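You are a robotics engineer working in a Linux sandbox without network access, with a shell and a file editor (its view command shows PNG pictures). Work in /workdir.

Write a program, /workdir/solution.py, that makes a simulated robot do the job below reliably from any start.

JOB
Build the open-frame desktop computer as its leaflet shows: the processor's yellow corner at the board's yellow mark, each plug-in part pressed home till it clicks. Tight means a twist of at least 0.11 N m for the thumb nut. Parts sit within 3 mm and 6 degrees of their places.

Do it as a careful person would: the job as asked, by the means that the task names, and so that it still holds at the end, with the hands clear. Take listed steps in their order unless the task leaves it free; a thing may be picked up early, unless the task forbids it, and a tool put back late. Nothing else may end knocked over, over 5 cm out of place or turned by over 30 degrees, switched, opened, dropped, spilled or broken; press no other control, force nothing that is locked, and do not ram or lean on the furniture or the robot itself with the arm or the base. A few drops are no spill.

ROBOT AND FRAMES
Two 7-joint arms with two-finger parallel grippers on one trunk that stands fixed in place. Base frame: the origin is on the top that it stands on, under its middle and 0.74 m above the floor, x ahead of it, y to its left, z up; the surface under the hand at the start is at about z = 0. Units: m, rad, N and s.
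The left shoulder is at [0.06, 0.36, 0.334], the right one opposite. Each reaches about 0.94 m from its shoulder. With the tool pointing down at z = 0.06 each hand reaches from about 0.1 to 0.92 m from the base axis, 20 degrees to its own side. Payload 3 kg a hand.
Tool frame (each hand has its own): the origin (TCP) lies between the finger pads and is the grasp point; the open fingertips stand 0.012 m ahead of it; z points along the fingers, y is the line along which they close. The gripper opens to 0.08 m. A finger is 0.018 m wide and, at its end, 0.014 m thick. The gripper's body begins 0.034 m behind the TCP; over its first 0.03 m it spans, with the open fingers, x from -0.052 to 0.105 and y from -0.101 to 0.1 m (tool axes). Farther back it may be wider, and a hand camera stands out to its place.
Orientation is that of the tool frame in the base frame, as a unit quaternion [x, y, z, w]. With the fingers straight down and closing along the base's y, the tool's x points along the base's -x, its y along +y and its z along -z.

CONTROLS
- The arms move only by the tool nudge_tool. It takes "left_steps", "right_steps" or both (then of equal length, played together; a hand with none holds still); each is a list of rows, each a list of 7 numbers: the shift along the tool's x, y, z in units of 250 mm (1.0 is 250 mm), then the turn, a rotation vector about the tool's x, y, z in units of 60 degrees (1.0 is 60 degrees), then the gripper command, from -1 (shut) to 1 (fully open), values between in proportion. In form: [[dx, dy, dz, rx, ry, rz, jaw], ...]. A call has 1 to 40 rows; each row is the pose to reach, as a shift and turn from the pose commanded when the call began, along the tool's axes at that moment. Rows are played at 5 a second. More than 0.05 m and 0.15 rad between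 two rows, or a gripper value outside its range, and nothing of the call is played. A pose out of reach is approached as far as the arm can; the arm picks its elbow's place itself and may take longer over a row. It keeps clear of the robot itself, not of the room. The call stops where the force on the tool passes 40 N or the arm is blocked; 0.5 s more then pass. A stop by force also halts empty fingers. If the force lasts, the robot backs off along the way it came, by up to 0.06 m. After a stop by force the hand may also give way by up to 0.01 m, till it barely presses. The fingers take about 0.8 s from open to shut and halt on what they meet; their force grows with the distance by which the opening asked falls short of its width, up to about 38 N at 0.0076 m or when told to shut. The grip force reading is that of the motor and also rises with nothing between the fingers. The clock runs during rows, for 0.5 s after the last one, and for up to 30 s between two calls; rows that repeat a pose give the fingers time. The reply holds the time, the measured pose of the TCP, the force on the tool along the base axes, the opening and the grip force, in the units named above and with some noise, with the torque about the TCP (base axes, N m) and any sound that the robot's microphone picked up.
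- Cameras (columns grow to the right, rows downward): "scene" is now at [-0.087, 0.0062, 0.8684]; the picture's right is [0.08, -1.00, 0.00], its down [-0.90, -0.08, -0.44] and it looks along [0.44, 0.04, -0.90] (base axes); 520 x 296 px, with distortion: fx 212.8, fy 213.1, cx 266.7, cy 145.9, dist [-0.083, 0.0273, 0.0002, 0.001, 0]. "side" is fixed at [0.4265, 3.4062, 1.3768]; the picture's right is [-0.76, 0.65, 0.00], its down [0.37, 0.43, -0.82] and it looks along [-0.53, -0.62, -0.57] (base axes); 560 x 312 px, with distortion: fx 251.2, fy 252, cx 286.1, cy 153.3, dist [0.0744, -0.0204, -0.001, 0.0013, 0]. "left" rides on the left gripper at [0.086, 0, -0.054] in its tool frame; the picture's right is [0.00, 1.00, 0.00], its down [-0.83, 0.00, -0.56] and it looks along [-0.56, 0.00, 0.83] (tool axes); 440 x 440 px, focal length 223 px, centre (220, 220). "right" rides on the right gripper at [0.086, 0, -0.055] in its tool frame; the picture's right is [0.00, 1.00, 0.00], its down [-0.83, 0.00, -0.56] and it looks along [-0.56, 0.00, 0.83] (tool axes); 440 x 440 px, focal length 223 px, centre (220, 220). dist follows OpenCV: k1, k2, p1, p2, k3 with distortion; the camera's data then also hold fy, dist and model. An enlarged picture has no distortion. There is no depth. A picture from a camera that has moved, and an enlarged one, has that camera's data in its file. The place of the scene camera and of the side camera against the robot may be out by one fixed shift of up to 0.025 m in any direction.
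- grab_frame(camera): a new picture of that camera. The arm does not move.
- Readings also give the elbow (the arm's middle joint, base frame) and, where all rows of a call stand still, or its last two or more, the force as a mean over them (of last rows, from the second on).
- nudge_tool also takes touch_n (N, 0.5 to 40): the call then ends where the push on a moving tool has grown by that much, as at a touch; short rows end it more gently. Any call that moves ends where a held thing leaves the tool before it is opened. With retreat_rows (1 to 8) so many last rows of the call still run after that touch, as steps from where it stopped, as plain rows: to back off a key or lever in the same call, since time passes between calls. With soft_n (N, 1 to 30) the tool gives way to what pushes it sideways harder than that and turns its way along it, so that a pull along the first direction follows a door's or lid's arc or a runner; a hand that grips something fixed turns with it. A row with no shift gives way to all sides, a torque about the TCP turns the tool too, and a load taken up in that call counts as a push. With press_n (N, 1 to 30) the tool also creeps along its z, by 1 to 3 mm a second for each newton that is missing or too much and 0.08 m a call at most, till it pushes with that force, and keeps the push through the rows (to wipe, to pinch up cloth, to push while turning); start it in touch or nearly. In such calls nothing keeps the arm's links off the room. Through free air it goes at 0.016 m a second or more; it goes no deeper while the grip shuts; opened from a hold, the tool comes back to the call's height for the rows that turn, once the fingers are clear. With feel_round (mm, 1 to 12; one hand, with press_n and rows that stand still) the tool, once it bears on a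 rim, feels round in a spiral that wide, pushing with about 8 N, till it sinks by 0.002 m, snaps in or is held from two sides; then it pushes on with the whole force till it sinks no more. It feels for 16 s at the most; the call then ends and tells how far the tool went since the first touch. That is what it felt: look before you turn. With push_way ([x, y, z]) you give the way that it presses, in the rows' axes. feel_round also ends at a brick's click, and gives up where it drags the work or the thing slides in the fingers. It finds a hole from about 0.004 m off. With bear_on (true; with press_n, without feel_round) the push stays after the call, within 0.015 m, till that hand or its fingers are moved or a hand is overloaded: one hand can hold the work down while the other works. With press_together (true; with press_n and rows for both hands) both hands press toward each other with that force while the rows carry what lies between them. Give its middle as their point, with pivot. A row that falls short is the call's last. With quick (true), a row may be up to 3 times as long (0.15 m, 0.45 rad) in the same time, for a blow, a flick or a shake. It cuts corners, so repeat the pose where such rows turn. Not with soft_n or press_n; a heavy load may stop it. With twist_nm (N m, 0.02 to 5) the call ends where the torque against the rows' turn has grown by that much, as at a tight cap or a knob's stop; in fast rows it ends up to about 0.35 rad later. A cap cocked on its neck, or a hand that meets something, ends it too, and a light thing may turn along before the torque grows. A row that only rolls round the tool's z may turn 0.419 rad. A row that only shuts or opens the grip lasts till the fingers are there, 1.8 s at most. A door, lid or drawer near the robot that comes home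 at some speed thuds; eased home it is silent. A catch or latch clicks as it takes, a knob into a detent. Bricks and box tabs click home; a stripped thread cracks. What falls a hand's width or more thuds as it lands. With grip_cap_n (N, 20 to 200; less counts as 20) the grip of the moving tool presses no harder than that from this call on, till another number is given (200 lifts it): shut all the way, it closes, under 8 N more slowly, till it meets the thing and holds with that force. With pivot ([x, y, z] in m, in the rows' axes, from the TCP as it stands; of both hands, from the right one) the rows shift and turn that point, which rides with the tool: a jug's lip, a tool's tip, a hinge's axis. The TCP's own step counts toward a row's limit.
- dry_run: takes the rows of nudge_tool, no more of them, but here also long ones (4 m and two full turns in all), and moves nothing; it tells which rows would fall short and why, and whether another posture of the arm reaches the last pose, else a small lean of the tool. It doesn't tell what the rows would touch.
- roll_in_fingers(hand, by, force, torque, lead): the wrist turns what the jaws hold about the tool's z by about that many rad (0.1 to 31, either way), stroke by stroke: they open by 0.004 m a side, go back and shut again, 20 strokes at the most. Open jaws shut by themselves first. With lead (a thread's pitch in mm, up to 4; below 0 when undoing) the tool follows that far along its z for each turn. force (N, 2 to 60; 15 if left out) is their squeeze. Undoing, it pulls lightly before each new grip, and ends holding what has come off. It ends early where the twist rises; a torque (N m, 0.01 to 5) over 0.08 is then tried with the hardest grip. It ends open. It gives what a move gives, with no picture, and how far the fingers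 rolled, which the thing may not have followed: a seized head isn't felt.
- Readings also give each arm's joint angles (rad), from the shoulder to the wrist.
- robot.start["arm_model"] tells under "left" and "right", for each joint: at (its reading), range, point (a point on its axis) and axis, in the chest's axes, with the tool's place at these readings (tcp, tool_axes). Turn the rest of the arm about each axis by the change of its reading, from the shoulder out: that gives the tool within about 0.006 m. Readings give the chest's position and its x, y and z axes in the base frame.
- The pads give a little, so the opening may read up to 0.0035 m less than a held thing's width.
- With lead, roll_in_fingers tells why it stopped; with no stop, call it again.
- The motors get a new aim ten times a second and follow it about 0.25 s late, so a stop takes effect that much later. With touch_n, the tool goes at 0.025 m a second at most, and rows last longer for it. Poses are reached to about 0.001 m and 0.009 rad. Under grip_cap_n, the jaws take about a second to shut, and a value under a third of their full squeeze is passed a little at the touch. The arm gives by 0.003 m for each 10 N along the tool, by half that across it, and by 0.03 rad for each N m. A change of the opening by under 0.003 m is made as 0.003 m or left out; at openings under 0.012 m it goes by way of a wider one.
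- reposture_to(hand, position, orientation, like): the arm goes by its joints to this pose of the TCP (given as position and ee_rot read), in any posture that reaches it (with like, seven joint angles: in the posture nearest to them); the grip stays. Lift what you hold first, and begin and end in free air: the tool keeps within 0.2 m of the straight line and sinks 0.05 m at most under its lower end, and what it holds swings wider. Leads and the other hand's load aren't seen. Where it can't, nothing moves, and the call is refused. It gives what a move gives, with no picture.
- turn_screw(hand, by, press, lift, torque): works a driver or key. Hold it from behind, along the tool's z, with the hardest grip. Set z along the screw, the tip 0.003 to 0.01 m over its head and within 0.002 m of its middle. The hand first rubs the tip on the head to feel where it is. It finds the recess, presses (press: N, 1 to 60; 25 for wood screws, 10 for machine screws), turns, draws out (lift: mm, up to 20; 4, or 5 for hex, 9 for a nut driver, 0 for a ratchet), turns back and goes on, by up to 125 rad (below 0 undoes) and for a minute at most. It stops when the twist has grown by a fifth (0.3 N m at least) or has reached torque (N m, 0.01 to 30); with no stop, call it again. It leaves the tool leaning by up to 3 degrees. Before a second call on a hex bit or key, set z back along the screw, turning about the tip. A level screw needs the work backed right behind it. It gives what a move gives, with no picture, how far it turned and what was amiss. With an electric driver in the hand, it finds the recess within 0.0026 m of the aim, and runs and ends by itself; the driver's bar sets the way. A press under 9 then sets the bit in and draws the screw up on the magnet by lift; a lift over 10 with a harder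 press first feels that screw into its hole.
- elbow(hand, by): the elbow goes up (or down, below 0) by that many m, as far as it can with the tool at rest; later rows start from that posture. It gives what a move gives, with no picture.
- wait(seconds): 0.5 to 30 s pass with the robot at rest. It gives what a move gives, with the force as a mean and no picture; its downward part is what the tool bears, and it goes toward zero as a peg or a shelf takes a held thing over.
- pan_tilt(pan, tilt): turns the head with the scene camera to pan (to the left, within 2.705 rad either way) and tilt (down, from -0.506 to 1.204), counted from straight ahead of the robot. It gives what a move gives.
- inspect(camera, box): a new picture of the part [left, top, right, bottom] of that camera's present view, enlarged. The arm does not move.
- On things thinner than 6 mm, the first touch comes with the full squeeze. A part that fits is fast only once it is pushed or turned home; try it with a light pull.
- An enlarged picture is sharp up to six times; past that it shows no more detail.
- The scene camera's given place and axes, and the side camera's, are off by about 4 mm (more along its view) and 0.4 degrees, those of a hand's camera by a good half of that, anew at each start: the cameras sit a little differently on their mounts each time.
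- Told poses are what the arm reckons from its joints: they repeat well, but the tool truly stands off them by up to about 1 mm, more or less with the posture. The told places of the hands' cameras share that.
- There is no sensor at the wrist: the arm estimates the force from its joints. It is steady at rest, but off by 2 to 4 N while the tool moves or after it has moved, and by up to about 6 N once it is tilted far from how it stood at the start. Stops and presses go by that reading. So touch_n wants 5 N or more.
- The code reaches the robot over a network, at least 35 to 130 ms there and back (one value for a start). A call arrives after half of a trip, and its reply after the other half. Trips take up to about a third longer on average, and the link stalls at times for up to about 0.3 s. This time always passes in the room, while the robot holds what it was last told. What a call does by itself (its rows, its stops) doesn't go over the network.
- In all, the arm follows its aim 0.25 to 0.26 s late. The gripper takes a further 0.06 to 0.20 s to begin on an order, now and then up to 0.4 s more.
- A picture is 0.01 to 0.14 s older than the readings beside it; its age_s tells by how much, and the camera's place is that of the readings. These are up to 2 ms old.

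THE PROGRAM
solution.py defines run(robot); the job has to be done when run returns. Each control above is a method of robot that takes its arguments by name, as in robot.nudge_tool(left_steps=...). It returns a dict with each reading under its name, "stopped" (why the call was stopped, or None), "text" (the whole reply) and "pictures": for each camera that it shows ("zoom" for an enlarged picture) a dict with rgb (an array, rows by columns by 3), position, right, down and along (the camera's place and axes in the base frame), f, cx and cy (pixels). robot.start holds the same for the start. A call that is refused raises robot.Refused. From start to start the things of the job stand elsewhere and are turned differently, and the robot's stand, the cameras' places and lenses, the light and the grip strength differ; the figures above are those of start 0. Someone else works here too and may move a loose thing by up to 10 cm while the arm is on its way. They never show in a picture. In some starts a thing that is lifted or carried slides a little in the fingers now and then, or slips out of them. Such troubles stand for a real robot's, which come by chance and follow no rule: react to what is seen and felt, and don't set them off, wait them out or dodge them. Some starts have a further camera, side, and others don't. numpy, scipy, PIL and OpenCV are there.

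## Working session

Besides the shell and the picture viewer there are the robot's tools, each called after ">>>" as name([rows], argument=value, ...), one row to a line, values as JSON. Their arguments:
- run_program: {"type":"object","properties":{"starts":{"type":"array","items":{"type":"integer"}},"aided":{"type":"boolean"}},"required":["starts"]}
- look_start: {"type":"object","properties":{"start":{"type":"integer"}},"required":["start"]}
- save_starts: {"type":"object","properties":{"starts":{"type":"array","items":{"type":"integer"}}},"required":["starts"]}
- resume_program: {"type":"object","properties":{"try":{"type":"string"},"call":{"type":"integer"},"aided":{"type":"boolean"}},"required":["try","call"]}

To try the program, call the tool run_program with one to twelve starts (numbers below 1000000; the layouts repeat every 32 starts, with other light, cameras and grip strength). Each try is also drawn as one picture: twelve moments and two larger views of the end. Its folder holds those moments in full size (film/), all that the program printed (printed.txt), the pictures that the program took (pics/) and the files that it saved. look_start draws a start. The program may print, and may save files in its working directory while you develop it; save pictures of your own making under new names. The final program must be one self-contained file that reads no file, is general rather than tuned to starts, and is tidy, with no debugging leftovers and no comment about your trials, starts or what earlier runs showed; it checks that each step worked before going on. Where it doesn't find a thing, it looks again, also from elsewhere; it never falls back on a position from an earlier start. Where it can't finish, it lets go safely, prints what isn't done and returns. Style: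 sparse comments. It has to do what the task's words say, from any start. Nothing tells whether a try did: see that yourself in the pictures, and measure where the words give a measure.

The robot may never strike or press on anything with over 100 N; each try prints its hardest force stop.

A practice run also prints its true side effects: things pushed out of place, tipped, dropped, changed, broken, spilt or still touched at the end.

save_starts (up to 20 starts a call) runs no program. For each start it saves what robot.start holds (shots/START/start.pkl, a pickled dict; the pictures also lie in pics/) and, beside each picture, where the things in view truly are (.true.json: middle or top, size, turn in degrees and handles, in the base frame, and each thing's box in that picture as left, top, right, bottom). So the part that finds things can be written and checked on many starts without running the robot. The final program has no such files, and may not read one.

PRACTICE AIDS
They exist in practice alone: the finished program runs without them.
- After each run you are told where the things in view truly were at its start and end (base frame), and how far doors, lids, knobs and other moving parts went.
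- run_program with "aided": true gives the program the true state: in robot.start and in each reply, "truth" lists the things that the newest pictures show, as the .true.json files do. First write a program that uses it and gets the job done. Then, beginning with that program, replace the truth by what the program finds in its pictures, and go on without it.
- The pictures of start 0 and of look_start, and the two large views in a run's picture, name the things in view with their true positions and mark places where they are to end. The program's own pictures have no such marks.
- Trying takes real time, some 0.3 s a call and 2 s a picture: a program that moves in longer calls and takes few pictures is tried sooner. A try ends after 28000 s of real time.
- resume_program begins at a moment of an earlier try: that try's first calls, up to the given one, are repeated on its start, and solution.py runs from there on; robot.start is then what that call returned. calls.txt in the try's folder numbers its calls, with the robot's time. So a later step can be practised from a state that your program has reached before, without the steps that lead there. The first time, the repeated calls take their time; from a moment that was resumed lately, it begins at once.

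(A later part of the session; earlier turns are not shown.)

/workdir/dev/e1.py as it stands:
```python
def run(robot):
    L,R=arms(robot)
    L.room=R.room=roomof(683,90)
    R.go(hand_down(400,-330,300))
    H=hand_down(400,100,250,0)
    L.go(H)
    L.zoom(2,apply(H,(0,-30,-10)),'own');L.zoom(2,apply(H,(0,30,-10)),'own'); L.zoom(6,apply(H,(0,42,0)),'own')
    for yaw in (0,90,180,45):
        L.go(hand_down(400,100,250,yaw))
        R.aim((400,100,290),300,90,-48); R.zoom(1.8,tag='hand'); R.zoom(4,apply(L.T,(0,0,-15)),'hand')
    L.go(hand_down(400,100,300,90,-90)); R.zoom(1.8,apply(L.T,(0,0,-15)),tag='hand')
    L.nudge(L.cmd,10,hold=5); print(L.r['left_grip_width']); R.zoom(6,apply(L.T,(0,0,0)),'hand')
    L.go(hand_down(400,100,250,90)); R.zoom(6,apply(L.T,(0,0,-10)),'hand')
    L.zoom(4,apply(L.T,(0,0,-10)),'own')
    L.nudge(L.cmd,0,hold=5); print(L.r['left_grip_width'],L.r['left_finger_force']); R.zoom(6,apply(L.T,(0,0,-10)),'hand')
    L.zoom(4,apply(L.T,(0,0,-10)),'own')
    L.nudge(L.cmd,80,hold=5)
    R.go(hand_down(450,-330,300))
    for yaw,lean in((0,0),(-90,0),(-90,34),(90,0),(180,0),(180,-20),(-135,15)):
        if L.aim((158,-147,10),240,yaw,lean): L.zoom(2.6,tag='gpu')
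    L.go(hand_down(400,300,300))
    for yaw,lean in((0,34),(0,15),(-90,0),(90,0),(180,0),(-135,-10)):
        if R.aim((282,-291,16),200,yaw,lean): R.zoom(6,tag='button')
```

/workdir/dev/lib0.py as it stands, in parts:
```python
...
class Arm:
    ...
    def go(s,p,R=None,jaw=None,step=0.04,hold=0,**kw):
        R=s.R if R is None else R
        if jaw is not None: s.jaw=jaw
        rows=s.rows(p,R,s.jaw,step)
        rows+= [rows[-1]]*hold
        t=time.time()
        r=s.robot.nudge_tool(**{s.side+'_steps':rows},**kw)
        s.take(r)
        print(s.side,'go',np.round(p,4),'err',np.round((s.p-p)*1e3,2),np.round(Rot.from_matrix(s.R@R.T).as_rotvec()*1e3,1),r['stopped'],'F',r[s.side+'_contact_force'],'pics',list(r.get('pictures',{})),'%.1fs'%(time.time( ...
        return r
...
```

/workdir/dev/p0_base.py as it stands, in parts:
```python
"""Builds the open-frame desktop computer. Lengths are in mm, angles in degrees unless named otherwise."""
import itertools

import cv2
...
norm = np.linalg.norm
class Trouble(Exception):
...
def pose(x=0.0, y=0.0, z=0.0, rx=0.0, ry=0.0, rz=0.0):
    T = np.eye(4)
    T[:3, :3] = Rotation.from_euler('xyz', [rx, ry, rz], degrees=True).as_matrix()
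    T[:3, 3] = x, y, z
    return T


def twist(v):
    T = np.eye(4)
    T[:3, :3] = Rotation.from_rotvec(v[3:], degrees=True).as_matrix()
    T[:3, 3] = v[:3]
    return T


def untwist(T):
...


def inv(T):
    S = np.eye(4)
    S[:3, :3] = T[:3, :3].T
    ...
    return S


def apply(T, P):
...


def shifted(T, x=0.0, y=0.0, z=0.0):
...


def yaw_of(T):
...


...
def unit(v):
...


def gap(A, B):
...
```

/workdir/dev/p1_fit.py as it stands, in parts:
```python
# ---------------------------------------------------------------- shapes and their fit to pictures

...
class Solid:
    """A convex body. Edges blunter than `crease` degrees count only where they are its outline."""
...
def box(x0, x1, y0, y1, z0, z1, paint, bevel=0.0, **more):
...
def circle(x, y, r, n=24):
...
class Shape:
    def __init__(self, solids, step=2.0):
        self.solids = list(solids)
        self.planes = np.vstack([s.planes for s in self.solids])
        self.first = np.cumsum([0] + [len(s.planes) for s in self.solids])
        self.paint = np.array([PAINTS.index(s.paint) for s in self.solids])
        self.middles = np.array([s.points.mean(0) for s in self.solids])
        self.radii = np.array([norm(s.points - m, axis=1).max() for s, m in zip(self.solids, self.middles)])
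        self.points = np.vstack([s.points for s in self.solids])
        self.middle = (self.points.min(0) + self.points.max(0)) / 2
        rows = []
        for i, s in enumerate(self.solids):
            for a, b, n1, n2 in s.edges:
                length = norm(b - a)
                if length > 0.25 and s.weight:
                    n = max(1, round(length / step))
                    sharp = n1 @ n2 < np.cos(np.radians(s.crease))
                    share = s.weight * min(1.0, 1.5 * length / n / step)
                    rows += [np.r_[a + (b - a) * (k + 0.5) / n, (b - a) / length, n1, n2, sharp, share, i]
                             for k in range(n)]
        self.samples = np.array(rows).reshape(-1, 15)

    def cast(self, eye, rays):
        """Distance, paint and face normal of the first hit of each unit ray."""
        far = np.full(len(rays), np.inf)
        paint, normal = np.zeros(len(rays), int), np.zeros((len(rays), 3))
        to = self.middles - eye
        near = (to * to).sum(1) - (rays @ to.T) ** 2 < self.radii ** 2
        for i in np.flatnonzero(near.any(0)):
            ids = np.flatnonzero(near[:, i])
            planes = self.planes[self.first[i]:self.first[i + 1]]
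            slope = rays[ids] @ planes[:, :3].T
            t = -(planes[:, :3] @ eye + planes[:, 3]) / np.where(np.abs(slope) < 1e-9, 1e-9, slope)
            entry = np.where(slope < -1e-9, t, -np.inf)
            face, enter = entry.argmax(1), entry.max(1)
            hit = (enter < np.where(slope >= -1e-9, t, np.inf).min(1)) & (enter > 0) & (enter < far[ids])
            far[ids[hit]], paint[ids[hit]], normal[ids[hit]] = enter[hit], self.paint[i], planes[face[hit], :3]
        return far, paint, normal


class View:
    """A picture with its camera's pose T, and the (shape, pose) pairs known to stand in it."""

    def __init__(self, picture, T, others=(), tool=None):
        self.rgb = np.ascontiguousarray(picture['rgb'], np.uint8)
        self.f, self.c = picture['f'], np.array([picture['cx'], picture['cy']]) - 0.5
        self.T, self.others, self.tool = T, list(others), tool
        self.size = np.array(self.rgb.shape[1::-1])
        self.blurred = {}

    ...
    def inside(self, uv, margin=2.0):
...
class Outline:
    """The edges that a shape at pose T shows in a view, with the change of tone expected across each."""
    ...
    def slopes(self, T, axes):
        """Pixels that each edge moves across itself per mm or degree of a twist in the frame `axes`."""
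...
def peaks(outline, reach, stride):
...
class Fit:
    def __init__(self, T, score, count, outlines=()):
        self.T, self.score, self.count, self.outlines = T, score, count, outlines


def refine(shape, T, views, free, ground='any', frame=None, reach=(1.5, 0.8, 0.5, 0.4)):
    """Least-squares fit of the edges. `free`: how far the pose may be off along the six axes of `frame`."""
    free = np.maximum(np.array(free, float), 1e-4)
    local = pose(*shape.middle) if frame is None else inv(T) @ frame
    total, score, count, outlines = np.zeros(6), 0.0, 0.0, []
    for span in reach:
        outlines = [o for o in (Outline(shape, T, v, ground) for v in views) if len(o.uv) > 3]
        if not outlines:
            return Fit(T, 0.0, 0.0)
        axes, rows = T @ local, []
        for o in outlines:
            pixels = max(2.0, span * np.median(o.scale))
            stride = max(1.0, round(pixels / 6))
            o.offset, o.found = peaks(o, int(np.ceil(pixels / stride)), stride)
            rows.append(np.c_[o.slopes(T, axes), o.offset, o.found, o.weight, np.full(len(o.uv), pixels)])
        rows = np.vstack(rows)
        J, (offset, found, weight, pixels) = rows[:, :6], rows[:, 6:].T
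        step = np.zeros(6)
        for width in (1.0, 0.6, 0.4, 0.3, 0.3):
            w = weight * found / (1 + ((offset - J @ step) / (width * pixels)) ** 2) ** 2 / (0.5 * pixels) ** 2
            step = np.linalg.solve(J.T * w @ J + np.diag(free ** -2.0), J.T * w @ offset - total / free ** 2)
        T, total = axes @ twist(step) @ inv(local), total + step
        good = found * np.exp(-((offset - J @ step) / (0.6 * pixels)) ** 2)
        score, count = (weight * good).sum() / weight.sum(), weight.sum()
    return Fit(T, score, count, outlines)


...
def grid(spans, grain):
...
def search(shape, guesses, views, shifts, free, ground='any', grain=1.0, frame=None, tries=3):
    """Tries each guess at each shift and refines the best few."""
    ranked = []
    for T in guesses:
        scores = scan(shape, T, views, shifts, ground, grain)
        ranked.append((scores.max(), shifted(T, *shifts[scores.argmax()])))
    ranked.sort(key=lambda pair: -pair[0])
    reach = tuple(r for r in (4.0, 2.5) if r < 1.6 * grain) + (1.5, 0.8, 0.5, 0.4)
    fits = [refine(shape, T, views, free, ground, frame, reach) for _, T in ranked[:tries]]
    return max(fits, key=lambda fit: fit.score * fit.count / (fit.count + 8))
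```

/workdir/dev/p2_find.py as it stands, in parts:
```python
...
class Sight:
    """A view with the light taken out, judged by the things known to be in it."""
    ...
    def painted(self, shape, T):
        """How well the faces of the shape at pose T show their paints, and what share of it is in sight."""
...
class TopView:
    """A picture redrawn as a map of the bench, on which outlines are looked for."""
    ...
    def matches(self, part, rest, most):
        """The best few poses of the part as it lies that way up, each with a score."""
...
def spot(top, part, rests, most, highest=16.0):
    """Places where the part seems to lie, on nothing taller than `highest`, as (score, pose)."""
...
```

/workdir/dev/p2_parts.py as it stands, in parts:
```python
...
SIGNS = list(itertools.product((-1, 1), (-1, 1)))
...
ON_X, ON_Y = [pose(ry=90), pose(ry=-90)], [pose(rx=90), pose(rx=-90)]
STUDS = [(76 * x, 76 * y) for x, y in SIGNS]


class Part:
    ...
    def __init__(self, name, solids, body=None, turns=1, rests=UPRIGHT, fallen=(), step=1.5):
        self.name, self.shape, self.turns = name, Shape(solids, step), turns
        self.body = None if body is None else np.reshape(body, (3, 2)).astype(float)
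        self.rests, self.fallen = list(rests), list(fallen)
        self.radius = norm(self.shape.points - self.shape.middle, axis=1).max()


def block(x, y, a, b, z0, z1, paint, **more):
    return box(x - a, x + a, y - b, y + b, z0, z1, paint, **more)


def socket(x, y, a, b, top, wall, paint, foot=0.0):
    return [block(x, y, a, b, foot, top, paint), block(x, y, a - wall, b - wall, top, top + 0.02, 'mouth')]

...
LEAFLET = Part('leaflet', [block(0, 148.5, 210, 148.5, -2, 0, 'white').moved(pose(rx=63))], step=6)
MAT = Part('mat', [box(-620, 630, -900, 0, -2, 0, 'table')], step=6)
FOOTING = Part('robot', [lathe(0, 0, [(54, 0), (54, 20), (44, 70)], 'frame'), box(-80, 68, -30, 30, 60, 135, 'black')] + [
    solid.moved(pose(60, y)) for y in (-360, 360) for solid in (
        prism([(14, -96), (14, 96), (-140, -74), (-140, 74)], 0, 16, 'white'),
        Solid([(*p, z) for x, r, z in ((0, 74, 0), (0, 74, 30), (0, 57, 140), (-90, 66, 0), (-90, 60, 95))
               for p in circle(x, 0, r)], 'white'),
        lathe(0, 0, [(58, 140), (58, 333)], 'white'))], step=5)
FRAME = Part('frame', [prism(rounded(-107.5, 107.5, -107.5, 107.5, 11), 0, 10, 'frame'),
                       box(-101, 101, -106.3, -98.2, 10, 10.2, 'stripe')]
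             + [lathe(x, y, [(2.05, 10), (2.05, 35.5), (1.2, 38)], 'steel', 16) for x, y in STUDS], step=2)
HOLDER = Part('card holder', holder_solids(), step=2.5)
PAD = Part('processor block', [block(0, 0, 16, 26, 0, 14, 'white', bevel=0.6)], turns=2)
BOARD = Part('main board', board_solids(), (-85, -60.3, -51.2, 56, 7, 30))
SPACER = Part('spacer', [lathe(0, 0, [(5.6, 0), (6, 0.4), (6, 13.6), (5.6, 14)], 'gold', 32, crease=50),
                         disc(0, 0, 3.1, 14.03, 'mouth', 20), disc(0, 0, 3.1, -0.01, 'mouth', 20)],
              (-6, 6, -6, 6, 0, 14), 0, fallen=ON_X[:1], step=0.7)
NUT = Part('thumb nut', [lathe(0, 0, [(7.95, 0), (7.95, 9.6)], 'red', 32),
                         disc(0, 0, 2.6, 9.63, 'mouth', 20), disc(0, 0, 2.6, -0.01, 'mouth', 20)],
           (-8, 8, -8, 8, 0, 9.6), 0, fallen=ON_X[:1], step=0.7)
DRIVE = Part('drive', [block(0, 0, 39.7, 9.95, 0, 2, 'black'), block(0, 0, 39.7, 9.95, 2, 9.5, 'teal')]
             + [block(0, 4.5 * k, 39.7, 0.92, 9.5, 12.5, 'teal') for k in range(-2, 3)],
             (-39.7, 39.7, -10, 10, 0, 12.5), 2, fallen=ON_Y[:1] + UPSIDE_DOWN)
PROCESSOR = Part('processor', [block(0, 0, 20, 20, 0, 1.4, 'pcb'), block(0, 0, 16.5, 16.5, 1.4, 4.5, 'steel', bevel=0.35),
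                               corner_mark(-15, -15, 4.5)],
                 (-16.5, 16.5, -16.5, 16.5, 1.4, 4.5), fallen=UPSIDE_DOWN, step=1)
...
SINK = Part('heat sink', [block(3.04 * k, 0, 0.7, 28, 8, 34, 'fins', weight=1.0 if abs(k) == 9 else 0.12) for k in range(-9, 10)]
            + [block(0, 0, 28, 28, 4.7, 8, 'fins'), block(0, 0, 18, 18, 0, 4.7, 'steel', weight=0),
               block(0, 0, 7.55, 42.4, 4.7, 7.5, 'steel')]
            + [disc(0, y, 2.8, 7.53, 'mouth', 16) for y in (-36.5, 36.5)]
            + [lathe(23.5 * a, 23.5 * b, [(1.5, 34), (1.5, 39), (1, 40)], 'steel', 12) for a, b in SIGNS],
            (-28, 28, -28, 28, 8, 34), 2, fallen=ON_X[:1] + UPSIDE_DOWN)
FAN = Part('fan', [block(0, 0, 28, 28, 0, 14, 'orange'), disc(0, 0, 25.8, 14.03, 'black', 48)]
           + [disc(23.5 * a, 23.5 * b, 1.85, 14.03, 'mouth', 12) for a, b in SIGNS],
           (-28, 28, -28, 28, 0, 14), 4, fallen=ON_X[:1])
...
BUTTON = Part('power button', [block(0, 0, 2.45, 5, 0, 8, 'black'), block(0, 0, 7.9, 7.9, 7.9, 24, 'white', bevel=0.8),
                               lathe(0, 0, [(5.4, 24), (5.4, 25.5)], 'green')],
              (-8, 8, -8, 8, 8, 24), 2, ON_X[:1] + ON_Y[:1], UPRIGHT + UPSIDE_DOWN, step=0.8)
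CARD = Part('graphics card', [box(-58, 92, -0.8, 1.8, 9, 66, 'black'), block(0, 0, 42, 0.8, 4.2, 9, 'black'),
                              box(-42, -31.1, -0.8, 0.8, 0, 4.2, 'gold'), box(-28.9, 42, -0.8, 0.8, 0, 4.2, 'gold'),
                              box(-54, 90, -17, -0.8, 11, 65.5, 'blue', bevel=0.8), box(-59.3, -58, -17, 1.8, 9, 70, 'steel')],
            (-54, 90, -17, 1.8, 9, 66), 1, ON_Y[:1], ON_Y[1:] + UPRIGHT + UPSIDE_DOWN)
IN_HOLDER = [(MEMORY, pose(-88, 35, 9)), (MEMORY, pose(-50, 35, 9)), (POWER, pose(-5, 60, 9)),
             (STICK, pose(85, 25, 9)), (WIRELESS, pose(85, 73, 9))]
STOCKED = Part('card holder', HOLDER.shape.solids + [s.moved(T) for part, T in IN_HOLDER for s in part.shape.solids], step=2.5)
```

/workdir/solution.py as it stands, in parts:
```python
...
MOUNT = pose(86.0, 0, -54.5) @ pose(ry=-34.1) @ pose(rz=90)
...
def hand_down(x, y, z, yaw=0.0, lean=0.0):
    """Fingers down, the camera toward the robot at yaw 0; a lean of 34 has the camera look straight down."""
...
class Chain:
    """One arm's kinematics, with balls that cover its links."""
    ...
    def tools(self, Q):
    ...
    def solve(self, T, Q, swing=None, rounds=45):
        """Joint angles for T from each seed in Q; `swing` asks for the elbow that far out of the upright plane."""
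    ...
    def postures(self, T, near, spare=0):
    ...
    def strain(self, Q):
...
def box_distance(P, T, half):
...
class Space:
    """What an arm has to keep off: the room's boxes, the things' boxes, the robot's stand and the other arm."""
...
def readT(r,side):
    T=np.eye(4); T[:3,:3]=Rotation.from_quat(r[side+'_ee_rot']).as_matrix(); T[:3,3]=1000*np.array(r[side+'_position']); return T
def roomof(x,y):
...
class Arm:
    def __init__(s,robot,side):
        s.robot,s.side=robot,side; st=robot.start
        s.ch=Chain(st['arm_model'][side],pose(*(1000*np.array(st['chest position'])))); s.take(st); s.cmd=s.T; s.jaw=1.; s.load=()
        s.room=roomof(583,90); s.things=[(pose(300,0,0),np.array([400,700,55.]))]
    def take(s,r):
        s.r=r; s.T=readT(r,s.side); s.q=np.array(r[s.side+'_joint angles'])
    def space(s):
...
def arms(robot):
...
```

```bash
cd /workdir; python3 - <<'E'
s=open('dev/p1_fit.py').read()
s=s.replace('''    def cast(self, eye, rays):
        """Distance, paint''','''    def distance(self, P):
        """A lower bound on each point's distance; below zero inside."""
        return np.maximum.reduceat(P @ self.planes[:, :3].T + self.planes[:, 3], self.first[:-1], axis=1).min(1)

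    def cast(self, eye, rays):
        """Distance, paint''')
s=s.replace('''        self.middle = (self.points.min(0) + self.points.max(0)) / 2
''','''        self.middle, self.half = (self.points.min(0) + self.points.max(0)) / 2, np.ptp(self.points, axis=0) / 2
''')
s=s.replace('''            rows.append(np.c_[o.slopes(T, axes), o.offset, o.found, o.weight, np.full(len(o.uv), pixels)])
        rows = np.vstack(rows)
        J, (offset, found, weight, pixels) = rows[:, :6], rows[:, 6:].T
''','''            trust = np.full(len(o.uv), min(1.0, 50 / o.weight.sum()) / (0.5 * pixels) ** 2)
            rows.append(np.c_[o.slopes(T, axes), o.offset, o.found, o.weight, trust, np.full(len(o.uv), pixels)])
        rows = np.vstack(rows)
        J, (offset, found, weight, trust, pixels) = rows[:, :6], rows[:, 6:].T
''')
s=s.replace('''w = weight * found / (1 + ((offset - J @ step) / (width * pixels)) ** 2) ** 2 / (0.5 * pixels) ** 2''','''w = trust * weight * found / (1 + ((offset - J @ step) / (width * pixels)) ** 2) ** 2''')
s=s.replace('''            o.offset, o.found = peaks(o, int(np.ceil(pixels / stride)), stride)
''','''            offset, found = peaks(o, int(np.ceil(pixels / stride)), stride)
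''').replace('o.slopes(T, axes), o.offset, o.found,','o.slopes(T, axes), offset, found,')
s=s.replace('''    def __init__(self, T, score, count, outlines=()):
        self.T, self.score, self.count, self.outlines = T, score, count, outlines
''','''    def __init__(self, T, score, count):
        self.T, self.score = T, score * count / (count + 4)
''').replace('return Fit(T, score, count, outlines)','return Fit(T, score, count)').replace('key=lambda fit: fit.score * fit.count / (fit.count + 8))','key=lambda fit: fit.score)')
s=s.replace("total, score, count, outlines = np.zeros(6), 0.0, 0.0, []","total, score, count = np.zeros(6), 0.0, 0.0")
s=s.replace('''    def __init__(self, picture, T, others=(), tool=None):''','''    def __init__(self, picture, T, others=()):''').replace("self.T, self.others, self.tool = T, list(others), tool","self.T, self.others, self.moving = T, list(others), {}")
open('dev/p1_fit.py','w').write(s)
E
cat > dev/p4_hand.py <<'E'
# ---------------------------------------------------------------- one arm with its hand and camera

@functools.lru_cache(None)
def hand_shape(opening):
    solids = [box(-26, 26, -101, 101, -110, -34, 'finger', weight=0), box(-52, 0, -20, 20, -90, -36, 'finger', weight=0),
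              box(0, 105, -18, 18, -100, -34, 'finger', weight=0)]
    outline = [(9, 0, 12), (9, 14, 12), (9, 0, -5), (10.5, 25, -22), (10.5, 25, -34), (10.5, 11, -34)]
    return Shape(solids + [Solid([(a * x, side * (opening / 2 + y), z) for x, y, z in outline for a in (-1, 1)], 'finger', weight=0)
                           for side in (-1, 1)])


@functools.lru_cache(None)
def finger_shape(opening):
    return Shape(hand_shape(opening).solids[-2:])


def clearance(shape, T, things):
    """How far the shape at pose T keeps off these (shape, pose) pairs, counted up to 10 mm."""
    least = 10.0
    for other, S in things:
        M = inv(S) @ T
        if box_distance(apply(M, shape.middle), pose(*other.middle), other.half) < norm(shape.half) + 10:
            edges = apply(inv(M), other.samples[:, :3])
            edges = edges[(np.abs(edges - shape.middle) < shape.half + 10).all(1)]
            least = min(least, other.distance(apply(M, shape.points)).min(), shape.distance(edges).min(initial=10))
    return least


def camera_pose(picture):
    T = pose(*(1000 * np.array(picture['position'])))
    T[:3, :3] = Rotation.from_matrix(np.c_[picture['right'], picture['down'], picture['along']]).as_matrix()
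    return T


def hand_looking(eye, target, yaw=0.0):
    along = unit(np.subtract(target, eye))
    right = unit(np.cross(pose(rz=yaw)[:3, 0], along))
    T = pose(*eye)
    T[:3, :3] = np.c_[right, np.cross(along, right), along]
    return T @ inv(MOUNT)


class Arm:
    """`T` is the tool's measured pose, `aim` its commanded one, `fix` the correction of its camera's place."""

    def __init__(self, robot, side, bench):
        self.robot, self.side, self.bench = robot, side, bench
        self.chain = Chain(robot.start['arm_model'][side], pose(*(1000 * np.array(robot.start['chest position']))))
        self.home = hand_down(260, self.chain.points[0, 1], 480)
        self.fix, self.calibrated, self.jaw, self.other = np.eye(4), False, 80.0, None
        self.read(robot.start)
        self.aim = self.T

    def read(self, reply):
        def value(name):
            return np.array(reply[f'{self.side}_{name}'], float)
        self.T = pose(*(1000 * value('position')))
        self.T[:3, :3] = Rotation.from_quat(value('ee_rot')).as_matrix()
        self.q, self.width = value('joint angles'), 1000 * float(value('grip_width'))
        self.force, self.moment = value('contact_force'), value('moment')
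        self.stopped, self.text = reply['stopped'], reply['text']

    @property
    def held(self):
        return next((thing for thing in self.bench.things if thing.on is self), None)

    def play(self, rows, **options):
        """Runs through rows of (pose, opening); tells whether it got to the end."""
        steps = [[*(untwist(inv(self.aim) @ T) / np.repeat([250, 60], 3)).tolist(), float(jaw) / 40 - 1] for T, jaw in rows]
        self.read(self.robot.nudge_tool(**{self.side + '_steps': steps}, **options))
        goal, self.jaw = rows[-1]
        self.aim = self.T if self.stopped or 'press_n' in options or 'soft_n' in options else goal
        return not self.stopped

    def rows(self, a, b, step=25.0):
        d = untwist(inv(a) @ b)
        n = int(max(norm(d[:3]) / step, norm(d[3:]) / 6)) + 1
        return [(a @ twist(d * (k + 1) / n), self.jaw) for k in range(n)]

    def move(self, *goals, step=25.0, **options):
        rows = [row for a, b in zip((self.aim, *goals), goals) for row in self.rows(a, b, step)]
        return all(self.play(rows[i:i + 40], **options) for i in range(0, len(rows), 40))

    def open_to(self, opening):
        self.play([(self.aim, min(opening, 80.0))])

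    def space(self, load=None):
        held = self.held
        if load is None:
            load = () if held is None else held.part.balls(held.local)
        P, r = self.other.chain.balls(self.other.q)
        return Space(self.chain, self.bench.room, self.bench.boxes(), np.c_[P[0], r], load)

    def posture(self, T, space, in_transit=True, thorough=True):
        """The least awkward joint angles for T, with their cost."""
        best = np.inf, None
        for spare in (0, 60, 300) if thorough else (0,):
            Q = self.chain.postures(T, self.q, spare)
            if len(Q):
                free = space.clearance(Q, in_transit)
                cost = self.chain.strain(Q) + np.maximum(0, 30 - free) / 15 + 0.1 * np.abs(Q - self.q).max(1)
                cost[free < 0] = np.inf
                best = min(best, (cost.min(), Q[cost.argmin()]), key=lambda pair: pair[0])
            if best[0] < 3:
                break
        return best

    def go(self, T, q=None):
        """A planned move through free air."""
        space = self.space()
        q = self.posture(T, space)[1] if q is None else q
        if q is None:
            return False
        for attempt in range(3):
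            self.rise()
            path = space.path(self.q, q, attempt)
            if path and self.follow(path, T):
                return True
        log('go failed', self.side, show(T), path is None)  #dbg
        return False

    def follow(self, path, T):
        stops = [q for a, b in zip(path, path[1:]) for q in np.linspace(a, b, int(np.abs(b - a)[:6].max() / 1.2) + 2)[1:]]
        for q, goal in zip(stops, [*self.chain.tools(stops)[:-1], T]):
            try:
                self.read(self.robot.reposture_to(hand=self.side, position=(goal[:3, 3] / 1000).tolist(), like=q.tolist(),
                                                  orientation=Rotation.from_matrix(goal[:3, :3]).as_quat().tolist()))
            except self.robot.Refused:
                return False
            self.aim = self.T if self.stopped else goal
            if self.stopped:
                return False
        return True

    def lifted(self, T, q, space, least=0.0, way=(0, 0, 1)):
        """The first pose on the way up from T that is clear of all things, with its joint angles."""
        best = -np.inf, T, q
        for height in np.arange(least, least + 141, 10):
            above = shifted(T, *(height * np.array(way)))
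            (q,), (solved,) = self.chain.solve(above, [q], rounds=12)
            free = space.clearance(q)[0] - height / 40
            if solved and free > best[0]:
                best = free, above, q
            if not solved or free + height / 40 > 20:
                break
        return best

    def rise(self):
        above = self.lifted(self.aim, self.q, self.space())[1]
        if gap(above, self.aim)[0] > 1:
            self.move(above)

    def park(self):
        if gap(self.T, self.home)[0] > 20 and not self.go(self.home):
            raise Trouble(f'the {self.side} arm found no way back')

    def look(self, zoom=1.0, at=None):
        middle = np.array([220.0, 220.0])
        if at is not None:
            P = apply(inv(self.T @ MOUNT), at)
            middle = np.clip(middle + 223 * P[:2] / max(P[2], 1), 220 / zoom, 440 - 220 / zoom)
        frame = np.clip(np.r_[middle - 220 / zoom, middle + 220 / zoom], 0, 440)
        picture = self.robot.inspect(camera=self.side, box=frame.tolist())['pictures']['zoom']
        view = View(picture, self.T @ self.fix @ inv(self.T) @ camera_pose(picture))
        for arm in self, self.other:
            view.moving[arm] = (finger_shape if arm is self else hand_shape)(round(arm.width)), arm.T
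            if arm.held:
                view.moving[arm.held] = arm.held.part.shape, arm.held.T
        return view

    def frame_on(self, points, margin):
        """A picture that just takes in these points."""
        P = apply(inv(self.T @ MOUNT), points)
        uv = P[:, :2] / np.maximum(P[:, 2:], 20)
        low, high = np.maximum(uv.min(0), -0.98), np.minimum(uv.max(0), 0.98)
        half = (high - low).max() / 2 + margin / np.median(P[:, 2])
        return self.look(np.clip(0.98 / half, 1, 6), apply(self.T @ MOUNT, 100 * np.r_[(low + high) / 2, 1]))


E
cat > dev/p5_bench.py <<'E'
# ---------------------------------------------------------------- what is where

LOOSE = {CARD: 1, FAN: 1, DRIVE: 1, PAD: 1, PROCESSOR: 1, SINK: 1, BUTTON: 1, NUT: 4, SPACER: 4}


class Thing:
    """A part at a pose; it rides with the thing or arm that it is `on`."""

    def __init__(self, part, T, on=None):
        self.part, self.local, self.on = part, T, on
        self.fitted, self.refused = False, []

    @property
    def T(self):
        return self.local if self.on is None else self.on.T @ self.local

    @property
    def middle(self):
        return apply(self.T, self.part.shape.middle)

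    @property
    def points(self):
        return apply(self.T, self.part.shape.points)

    def put(self, T, on):
        self.local, self.on = T if on is None else inv(on.T) @ T, on


def turned(T, about, **angles):
    return pose(*about, **angles) @ pose(*-np.asarray(about)) @ T


class Bench:
    def __init__(self, robot):
        self.robot, self.things, self.room = robot, [], []
        self.arms = [Arm(robot, side, self) for side in ('left', 'right')]
        self.arms[0].other, self.arms[1].other = self.arms[::-1]
        self.bounds = np.array([(-120.0, -760.0), (760.0, 760.0)])
        self.frame = self.board = self.holder = None

    def add(self, part, T, on=None):
        self.things.append(Thing(part, T, on))
        return self.things[-1]

    def standing(self, *but):
        return [(thing.part.shape, thing.T) for thing in self.things if thing not in but and not isinstance(thing.on, Arm)]

    def boxes(self):
        return [(T @ pose(*shape.middle), shape.half) for shape, T in self.standing() if shape not in (LEAFLET.shape, FOOTING.shape)]

    def dress(self, views, *but):
        """Tells the views what stands in them, leaving out what is to be looked for."""
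        for view in views:
            view.others = self.standing(*but, *view.moving) + [pair for key, pair in view.moving.items() if key not in but]
        return views

    def use(self, arm):
        arm.other.park()

    # ---- the first look round

    def head_view(self, frame):
        picture = self.robot.inspect(camera='scene', box=frame)['pictures']['zoom']
        return View(picture, camera_pose(picture))

    def overview(self):
        """The head camera gives the walls and the three big things."""
        self.room = [(pose(1200, 0, 0), np.array([560, 2000, 2000])), (pose(0, -1020, 0), np.array([2000, 500, 2000]))]
        for arm in self.arms:
            arm.park()
        self.add(FOOTING, pose())
        for pan, tilt in (0, 1.05), (0.12, 0.95), (-0.12, 1.15):
            self.robot.pan_tilt(pan=pan, tilt=tilt)
            near, wide = self.head_view([105, 70, 415, 246]), self.head_view([40, 0, 480, 250])
            found = {part: self.big_thing(part, near) for part in (FRAME, BOARD, STOCKED)}
            leaflet = search(LEAFLET.shape, [pose(540, 0, 0, rz=-90)], [wide], grid((160, 260, 0), 6),
                             (8, 8, 15, 0.5, 0.5, 1), 'any', 6)
            log('overview', [(p.name, round(s, 2), show(T)) for p, (s, T) in found.items()], leaflet.score, show(leaflet.T))  #dbg
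            if min(score for score, _ in found.values()) > 0.45 and leaflet.score > 0.45:
                break
        else:
            raise Trouble('the frame, the board, the card holder or the leaflet was not found')
        wide.others = [(LEAFLET.shape, leaflet.T)]
        mat = search(MAT.shape, [shifted(leaflet.T, 180)], [wide], grid((60, 60, 0), 6), (8, 8, 15, 0.1, 0.1, 0.5), 'any', 6)
        self.frame, self.board = self.add(FRAME, found[FRAME][1]), self.add(BOARD, found[BOARD][1])
        self.holder = self.add(HOLDER, found[STOCKED][1])
        for part, T in IN_HOLDER:
            self.add(part, T, self.holder)
        self.leaflet = self.add(LEAFLET, pose(*leaflet.T[:2, 3], rz=-90))
        self.mat = pose(*mat.T[:2, 3])
        self.furnish()

    def big_thing(self, part, view):
        sight = Sight(view)
        T = TopView(sight, 5, self.bounds).matches(part, pose(), 1)[0][1]
        T[2, 3] = BOARD_ON_STAND if part is BOARD else 0
        fits = [refine(part.shape, T @ pose(rz=turn), [view], (8, 8, 0.1, 0.1, 0.1, 3), 'table', reach=(6, 4, 3, 2))
                for turn in (0, 90, 180, 270)]
        return max(((fit.score + 0.5 * sight.painted(part.shape, fit.T)[0], fit.T) for fit in fits), key=lambda pair: pair[0])

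    def furnish(self):
        """The walls stand behind the leaflet and along the mat's right edge; the bench's far left is taken."""
        foot, y = self.leaflet.T[0, 3], self.mat[1, 3]
        self.room = [(pose(foot + 675, 0, 0), np.array([500, 2000, 2000])), (pose(0, y - 1122, 0), np.array([2000, 500, 2000])),
                     (pose(0, y + 1120, 0), np.array([2000, 500, 200])),
                     (pose(*self.leaflet.T[:2, 3], ry=27) @ pose(60, 0, 148), np.array([62, 212, 152]))]
        self.bounds = np.array([(-60, y - 630), (foot + 180, y + 610)])

    def calibrate(self, arm):
        """Finds where the hand's camera truly sits, from views of the board taken with the hand turned."""
        self.use(arm)
        board, shots = self.board, []
        for yaw, lean, far in (0, 34, 340), (75, 20, 230), (0, 5, 190), (-75, 20, 230), (40, 34, 210), (-40, 5, 230), (0, 45, 240):
            if len(shots) == 5:
                break
            hand = hand_down(0, 0, 0, yaw, lean)
            camera = hand @ MOUNT
            if not arm.go(shifted(hand, *(board.T[:3, 3] - far * camera[:3, 2] - camera[:3, 3]))):
                continue
            views = self.dress([arm.frame_on(board.points, 10 if shots else 45)], board)
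            fit = search(BOARD.shape, [board.T], views, grid((9, 9, 0) if shots else (36, 36, 0), 3), (3, 3, 3, 0.5, 0.5, 2), 'any', 3)
            log('calibration view', yaw, lean, round(fit.score, 2), show(fit.T))  #dbg
            if fit.score > 0.4:
                shots.append((arm.T, inv(arm.T @ arm.fix) @ fit.T))
                if len(shots) == 1 and not any(a.calibrated for a in self.arms):
                    self.shift_all(*(fit.T[:2, 3] - board.T[:2, 3]))
                board.put(pose(*fit.T[:2, 3], board.T[2, 3], rz=yaw_of(fit.T)), board.on)
        if len(shots) < 3:
            return

        def errors(v):
            fix, truth = MOUNT @ twist(v[:6]) @ inv(MOUNT), board.T @ twist(v[6:])
            return np.r_[v / (3, 3, 3, 0.3, 0.3, 0.3, 5, 5, 0.4, 0.05, 0.05, 2),
                         np.ravel([untwist(inv(truth) @ tool @ fix @ seen) / np.repeat([0.3, 0.15], 3) for tool, seen in shots])]
        v = least_squares(errors, np.zeros(12), loss='soft_l1', f_scale=1.5).x
        log('calibration', arm.side, v, np.abs(errors(v)[12:].reshape(-1, 6) * np.repeat([0.3, 0.15], 3)).max(0))  #dbg
        arm.fix, arm.calibrated = MOUNT @ twist(v[:6]) @ inv(MOUNT), True
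        board.put(board.T @ twist(v[6:]), board.on)

    def shift_all(self, x, y):
        for thing in self.frame, self.holder, self.leaflet:
            thing.put(shifted(thing.T, x, y), None)
        self.mat = shifted(self.mat, x, y)
        self.furnish()

    def sweep(self, phase=0):
        """Pictures from above that cover the bench."""
        (x0, y0), (x1, y1) = self.bounds
        views = []
        for arm in self.arms:
            self.use(arm)
            side = np.sign(arm.home[1, 3])
            rows = [y for y in np.linspace(y0 + 150, y1 - 150, 5 + phase % 2) if (y * side > 0) == True]
            for k, y in enumerate(sorted(rows, key=abs)):
                for x in np.linspace(x0 + 170, x1 - 230, 2 + phase % 2)[::1 if k % 2 else -1]:
                    for pull in 0.4, 0.6, 0.8:
                        eye = np.r_[(1 - pull) * np.array([x, y]) + pull * np.array([340, 250 * side]), 470 - 40 * (phase % 3)]
                        if arm.go(hand_looking(eye, (x, y, 0), 25 * (phase % 3 and (-1) ** phase))):
                            views.append(arm.look(2.0))
                            break
        return views

    def survey(self):
        views = self.sweep()
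        for thing, shape in (self.frame, FRAME.shape), (self.holder, STOCKED.shape):
            self.dress(views, thing, *(t for t in self.things if t.on is thing))
            fit = search(shape, [thing.T], views, grid((15, 15, 0), 3), (5, 5, 0.1, 0.05, 0.05, 2), 'table', 3)
            log('survey', thing.part.name, round(fit.score, 2), show(fit.T), show(thing.T))  #dbg
            thing.put(fit.T, None)
        self.gather(views, LOOSE)

    def gather(self, views, wanted, fallen=False, least=0.6, shunned=()):
        """Adds the loose parts that the views show, the big ones first."""
        tops = [TopView(Sight(view), 2, self.bounds) for view in self.dress(views)]
        added = []
        for part, count in wanted.items():
            rests = part.rests + part.fallen * fallen
            leads = [lead for top in tops for lead in spot(top, part, rests, 4 if part.turns else 8, 65 if fallen else 16)]
            for score, T in sorted(leads, key=lambda lead: -lead[0]):
                middle = apply(T, part.shape.middle)
                if (score > least and sum(thing.part is part for thing in added) < count and not self.taken(part, middle)
                        and all(norm(middle - place) > 8 for place in shunned)):
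                    added.append(self.add(part, T))
                    log('found', part.name, round(score, 2), show(T))  #dbg
        return added

    def taken(self, part, middle):
        for thing in self.things:
            if thing.part.body is not None and thing.part is not BOARD or thing.part is PAD and part is not PROCESSOR:
                above = apply(inv(thing.T), (*middle[:2], thing.middle[2]))
                if not isinstance(thing.on, Arm) and (np.abs(above - thing.part.shape.middle) < thing.part.shape.half + 3).all():
                    return True
        return False


E
python3 - <<'E'
s=open('/workdir/dev/p0_base.py').read()
s=s.replace('import itertools\n','import functools\nimport itertools\n')
open('/workdir/dev/p0_base.py','w').write(s)
s=open('/workdir/dev/p2_parts.py').read()
s=s.replace('''        self.radius = norm(self.shape.points - self.shape.middle, axis=1).max()
''','''        self.radius = norm(self.shape.points - self.shape.middle, axis=1).max()

    def balls(self, T):
        """Balls that cover the part at pose T."""
        counts = np.ceil(self.shape.half / 14).astype(int)
        cell = self.shape.half / counts
        middles = list(itertools.product(*((2 * np.arange(n) + 1 - n) * c for n, c in zip(counts, cell))))
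        return np.c_[apply(T, self.shape.middle + middles), np.full(len(middles), norm(cell))]
''')
s=s.replace("STUDS = [(76 * x, 76 * y) for x, y in SIGNS]\n","STUDS = [(76 * x, 76 * y) for x, y in SIGNS]\nBOARD_ON_STAND = 23.0\n")
open('/workdir/dev/p2_parts.py','w').write(s)
E
cat > dev/dev.py <<'E'
import pickle, time, traceback, json, base64
np.set_printoptions(suppress=True, precision=2, linewidth=200)
LOG = open('log.txt', 'w')
PARTS = {k: v for k, v in globals().items() if isinstance(v, Part)}
def log(*a):
    print(*[round(float(x), 2) if isinstance(x, (float, np.floating)) else x for x in a], file=LOG, flush=True)
def show(T):
    return np.round(np.r_[T[:3, 3], Rotation.from_matrix(T[:3, :3]).as_euler('xyz', degrees=True)], 2).tolist()
class Spy:
    def __init__(s, robot):
        s.r = robot; s.start = robot.start; s.Refused = robot.Refused; s.n = 0; s.full = open('full.txt', 'w'); s.t = 0; s.t0 = time.time()
    def __getattr__(s, name):
        def f(**kw):
            s.n += 1
            brief = {k: (np.round(v[-1], 3).tolist(), len(v)) if k.endswith('_steps') else v for k, v in kw.items()}
            try: r = getattr(s.r, name)(**kw)
            except s.Refused as e:
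                log('#%d' % s.n, name, 'REFUSED', e); print('#%d' % s.n, name, brief, 'REFUSED', e, file=s.full, flush=True); raise
            print('#%d' % s.n, name, brief, '\n' + r['text'], file=s.full, flush=True)
            s.t = r.get('t', s.t)
            if name == 'inspect': log('#%d' % s.n, 'picture', kw['camera'])
            else:
                extra = [l for l in r['text'].split('\n') if l and not l.startswith(('t:', 'left_', 'right_', 'chest', 'head pan'))]
                side = kw.get('hand') or ('left' if 'left_steps' in kw else 'right')
                opts = {k: v for k, v in kw.items() if not k.endswith('_steps') and k not in ('hand', 'position', 'orientation', 'like')}
                if (extra or opts or r['stopped']) and side + '_position' in r:
                    log('#%d' % s.n, name, opts, 'z %.1f F' % (1000 * r[side + '_position'][2]), r[side + '_contact_force'], 'M', r[side + '_moment'], 'w %.1f' % (1000 * r[side + '_grip_width']), ' | '.join(extra))
            return r
        return f
class Pk(pickle.Pickler):
    def persistent_id(s, o):
        if isinstance(o, Spy): return 'robot'
        if isinstance(o, Part): return [k for k, v in PARTS.items() if v is o][0]
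class Un(pickle.Unpickler):
    def persistent_load(s, k): return s.robot if k == 'robot' else PARTS[k]
    def find_class(s, m, n): return globals()[n] if n in ('Thing', 'Arm', 'Bench', 'Job', 'Chain', 'Seat', 'Grip') else super().find_class(m, n)
def checkpoint(job, label):
    import io, sys, types
    def plain(o, memo):
        if isinstance(o, Spy): return ('@', 'robot')
        if isinstance(o, Part): return ('@', [k for k, v in PARTS.items() if v is o][0])
        if type(o).__name__ in ('Thing', 'Arm', 'Bench', 'Job', 'Chain', 'Seat', 'Grip'):
            if id(o) not in memo:
                memo[id(o)] = None; memo[id(o)] = (type(o).__name__, {k: plain(v, memo) for k, v in o.__dict__.items()})
            return ('#', id(o))
        if isinstance(o, list): return [plain(x, memo) for x in o]
        if isinstance(o, tuple): return ('()', [plain(x, memo) for x in o])
        if isinstance(o, dict): return ('{}', [(plain(k, memo), plain(v, memo)) for k, v in o.items()])
        if isinstance(o, View): return None
        return o
    memo = {}; root = plain(job, memo)
    pickle.dump((job.robot.n, root, memo), open('ck_%s.pk' % label, 'wb'))
    log('== checkpoint', label, 'call', job.robot.n, 't', job.robot.t, 'real %.0f' % (time.time() - job.robot.t0))
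def restore(data, robot):
    n, root, memo = pickle.loads(data); made = {k: object.__new__(globals()[c]) for k, (c, _) in memo.items()}
    def back(o):
        if isinstance(o, list): return [back(x) for x in o]
        if isinstance(o, tuple):
            t, v = o
            return (robot if v == 'robot' else PARTS[v]) if t == '@' else made[v] if t == '#' else tuple(back(x) for x in v) if t == '()' else {back(a): back(b) for a, b in v}
        return o
    for k, (c, d) in memo.items(): made[k].__dict__.update({a: back(b) for a, b in d.items()})
    robot.n = n
    return back(root)
def draw(view, things, name):
    x = view.rgb / 255.; x = x / max(np.percentile(x, 99.5), .2); im = (np.clip(x, 0, 1) ** .6 * 255).astype(np.uint8)
    im = cv2.resize(im, None, fx=1.5, fy=1.5, interpolation=cv2.INTER_CUBIC)
    for shape, T in things:
        o = Outline(shape, T, view, 'any', most=3000)
        for (u, v), w in zip((o.uv + .5) * 1.5 - .5, o.weight):
            cv2.circle(im, (int(round(u * 16)), int(round(v * 16))), 14, (255, 0, 255) if w > .4 else (0, 255, 255), -1, cv2.LINE_AA, 4)
    cv2.imwrite(name + '.jpg', im[:, :, ::-1])
E
python3 - <<'E'
s=open('/workdir/dev/dev.py').read()
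a=s.index('class Pk('); b=s.index('def checkpoint')
open('/workdir/dev/dev.py','w').write(s[:a]+s[b:])
E
cat > mk.py <<'E'
"""mk.py final | mk.py dev [main.py] [TRY LABEL]"""
import sys,glob,base64,pickle,re
parts=sorted(glob.glob('dev/p[0-9]_*.py'))
src=''.join(open(p).read() for p in parts)
if sys.argv[1]=='final':
    src=''.join(l for l in src.splitlines(True) if not l.rstrip().endswith('#dbg'))
    src=src.rstrip()+'\n'
else:
    src+='\n'+open('dev/dev.py').read()+'\nSTATE = None\n'
    if len(sys.argv)>4:
        d=open(f'runs/{sys.argv[3]}/ck_{sys.argv[4]}.pk','rb').read()
        src+='STATE = base64.b64decode(%r)\n'%base64.b64encode(d).decode(); print('try',sys.argv[3],'call',pickle.loads(d)[0])
    src+=open('dev/'+sys.argv[2]).read()
open('solution.py','w').write(src); compile(src,'solution.py','exec')
E
cat > dev/m1.py <<'E'
class Job:
    pass
def run(robot):
    robot=Spy(robot); job=Job(); job.robot=robot
    try:
        b=job.bench=Bench(robot)
        b.overview(); b.calibrate(b.arms[0]); b.survey()
        checkpoint(job,'survey')
    except Exception: log(traceback.format_exc()); print('EXC')
E
python3 mk.py dev m1.py
```

```text
(no output)
```

>>> run_program(starts=[0])

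```text
start 0: the program ran to its end; ended at 53 s after 45 calls; force stops 0; side effects: none; picture: runs/010_start0/film.png
truly, at the start (base frame, m): open computer frame middle [0.363, 0.08, 0.019], turned -91.0 degrees; main board middle [0.346, 0.33, 0.036], turned -92.0 degrees; brass spacer middle [0.515, 0.217, 0.007], turned 65.0 degrees; brass spacer middle [0.544, 0.466, 0.007], turned 140.0 degrees; processor middle [0.53, 0.299, 0.002], turned 92.0 degrees; thumb nut middle [0.395, 0.43, 0.005], turned 117.0 degrees; thumb nut middle [0.587, 0.47, 0.005], turned 130.0 degrees; memory module middle [0.396, -0.092, 0.026], turned -90.0 degrees; memory module middle [0.396, -0.13, 0.026], turned -90.0 degrees; graphics card middle [0.158, -0.147, 0.01], turned 89.0 degrees; power module middle [0.421, -0.175, 0.029], turned -90.0 degrees; power button module middle [0.282, -0.291, 0.016], turned -79.0 degrees; drive module middle [0.516, -0.189, 0.007], turned -74.0 degrees; heat sink middle [0.541, 0.085, 0.02], turned -90.0 degrees; cooling fan middle [0.534, -0.063, 0.007], turned -91.0 degrees; computer leaflet middle [0.683, 0.09, 0.133], turned -90.0 degrees
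truly, at the end (base frame, m): open computer frame middle [0.363, 0.08, 0.019], turned -91.0 degrees; main board middle [0.346, 0.33, 0.036], turned -92.0 degrees; brass spacer middle [0.515, 0.217, 0.007], turned 65.0 degrees; brass spacer middle [0.544, 0.466, 0.007], turned 140.0 degrees; processor middle [0.53, 0.299, 0.002], turned 92.0 degrees; thumb nut middle [0.395, 0.43, 0.005], turned 117.0 degrees; thumb nut middle [0.587, 0.47, 0.005], turned 130.0 degrees; memory module middle [0.396, -0.092, 0.026], turned -90.0 degrees; memory module middle [0.396, -0.13, 0.026], turned -90.0 degrees; graphics card middle [0.158, -0.147, 0.01], turned 89.0 degrees; wireless card middle [0.434, -0.265, 0.025], turned -90.0 degrees; boot stick middle [0.386, -0.265, 0.03], turned -90.0 degrees; power module middle [0.421, -0.175, 0.029], turned -90.0 degrees; power button module middle [0.282, -0.291, 0.016], turned -79.0 degrees; drive module middle [0.516, -0.189, 0.007], turned -74.0 degrees; heat sink middle [0.541, 0.085, 0.02], turned -90.0 degrees
```

```bash
cd /workdir; grep -v picture runs/010_start0/log.txt; head -c 1500 runs/010_start0/full.txt; tail -3 runs/010_start0/calls.txt
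```

```text
#4 pan_tilt {'pan': 0, 'tilt': 1.05} z 479.8 F [0.5, 1.6, 0.1] M [-0.18, 0.08, 0.05] w 79.9 
overview [('frame', np.float64(1.1), [358.34, 70.47, -0.0, -0.0, -0.0, -91.95]), ('main board', np.float64(0.45), [351.11, 322.01, 23.0, -0.0, -0.0, -92.73]), ('card holder', np.float64(1.13), [357.56, -187.27, -0.0, -0.0, -0.0, -90.37])] 0.7 [590.52, 80.46, -0.83, -0.05, 0.0, -90.06]
#7 pan_tilt {'pan': 0.12, 'tilt': 0.95} z 479.8 F [0.5, 1.6, 0.2] M [-0.18, 0.08, 0.05] w 79.9 
overview [('frame', np.float64(1.09), [358.89, 71.08, -0.0, -0.0, 0.0, -91.22]), ('main board', np.float64(0.47), [351.24, 322.38, 23.0, -0.0, -0.0, -92.83]), ('card holder', np.float64(1.13), [357.5, -187.27, -0.0, -0.0, -0.0, -90.34])] 0.73 [587.46, 80.38, -8.15, 0.04, -0.03, -90.06]
calibration view 0 34 0.66 [347.91, 331.0, 24.37, 0.03, -0.02, -91.91]
calibration view 75 20 0.6 [343.72, 331.72, 25.72, -0.06, 0.02, -91.74]
calibration view 0 5 0.54 [346.68, 331.84, 25.69, 0.01, -0.04, -91.71]
calibration view -75 20 0.58 [347.66, 327.61, 25.56, -0.0, -0.07, -91.71]
calibration view 40 34 0.63 [346.18, 333.13, 24.65, -0.02, -0.03, -91.78]
calibration left [-2.2  -2.77  1.85  0.01  0.04 -0.04  3.81 -0.92 -0.11 -0.01 -0.    0.06] [0.41 0.19 0.35 0.08 0.04 0.15]
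survey frame 0.61 [362.91, 76.38, 0.0, -0.0, 0.0, -91.84] [355.55, 79.7, -0.0, -0.0, 0.0, -91.22]
survey card holder 0.47 [359.76, -183.28, 0.02, 0.0, 0.01, -90.06] [354.16, -178.64, -0.0, -0.0, -0.0, -90.34]
found graphics card 0.79 [122.34, -163.86, 17.35, 90.07, 0.06, 88.44]
found fan 0.89 [533.88, -67.64, 0.08, 0.21, 0.11, -0.61]
found drive 1.06 [515.66, -191.28, -0.05, -0.28, -0.02, 106.18]
found processor block 1.11 [529.69, 167.54, -0.71, -0.02, 0.04, 90.19]
found processor 1.12 [529.3, 296.43, -0.0, -0.03, -0.01, 91.77]
found heat sink 0.94 [540.31, 81.07, -0.39, -0.01, 0.13, 88.81]
found power button 0.78 [291.28, -298.45, 15.96, 89.98, -0.03, -115.45]
found thumb nut 1.16 [329.4, 217.07, 0.05, 0.04, 0.07, 0.0]
found thumb nut 1.13 [342.72, 470.64, -0.3, 0.04, 0.1, 0.0]
found thumb nut 1.12 [586.19, 468.4, -0.03, 0.06, -0.02, -0.0]
found thumb nut 1.09 [394.22, 427.56, 0.13, 0.04, -0.12, -0.0]
found spacer 1.18 [513.96, 214.44, -0.18, 0.16, -0.16, -0.0]
found spacer 1.14 [186.36, 145.22, 0.03, -0.12, -0.05, 0.0]
found spacer 1.14 [184.9, 209.42, 0.06, -0.11, -0.06, 0.0]
found spacer 1.07 [544.75, 464.0, -0.02, 0.0, -0.23, -0.0]
== checkpoint survey call 45 t 53.4 real 39
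#1 reposture_to {'hand': 'left', 'position': [0.26, 0.36, 0.48], 'like': [9.130700658057036e-05, -1.1400408734013672, -0.00014955543265016317, 2.541817383642514, -0.00021254048377095049, 1.7397541258166394, 0.00010833114950368755], 'orientation': [0.0, 1.0, 0.0, 6.123233995736766e-17]} 
t: 2.4
left_position: [0.2599, 0.3593, 0.4801]
left_ee_rot: [0.001, 1.0, -0.001, 0.001]
left_contact_force: [0.9, 0.2, -0.2]
left_moment: [-0.07, 0.07, 0.03]
left_grip_width: 0.0799
left_finger_force: 0.2
left_joint angles: [0.0, -1.14, 0.0, 2.541, 0.002, 1.738, -0.002]
left_elbow: [-0.1931, 0.36, 0.541]
right_position: [0.5985, -0.1308, 0.3235]
right_ee_rot: [0.001, 1.0, 0.0, -0.001]
right_contact_force: [-0.1, 0.0, -0.1]
right_moment: [0.0, -0.01, 0.0]
right_grip_width: 0.0799
right_finger_force: 0.0
right_joint angles: [0.325, 0.12, 0.08, 1.939, -0.01, 1.084, 0.41]
right_elbow: [0.1712, -0.316, 0.638]
chest position: [-0.0001, 0.0, 0.3341]
chest axes: [[1.0, 0.0001, 0.0], [-0.0001, 1.0, 0.0], [0.0, 0.0, 1.0]]
head pan, tilt: [0.084, 1.117]
#2 reposture_to {'hand': 'right', 'position': [0.4498607566540586, -0.280422986407449, 0.4633830880909861], 'like': [0.16249031629156713, -0.5098658345710908, 0.039997722075092196, 2.2402319601350156, -0.004990646325194147, 1.4119230854198985, 0.2050179343687409], 'orientation': [0.0033972640623702245, 0.9999191571193325, -0.012100634735467412, 0.0019267749357696567]} 
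t: 4.2
left_position: [0.26, 0.3597, 0.48]
left_ee_rot: [0.001, 1.0, -0.001, 0.0]
left_43 51.5 s inspect
44 53.4 s reposture_to
45 53.4 s inspect
```

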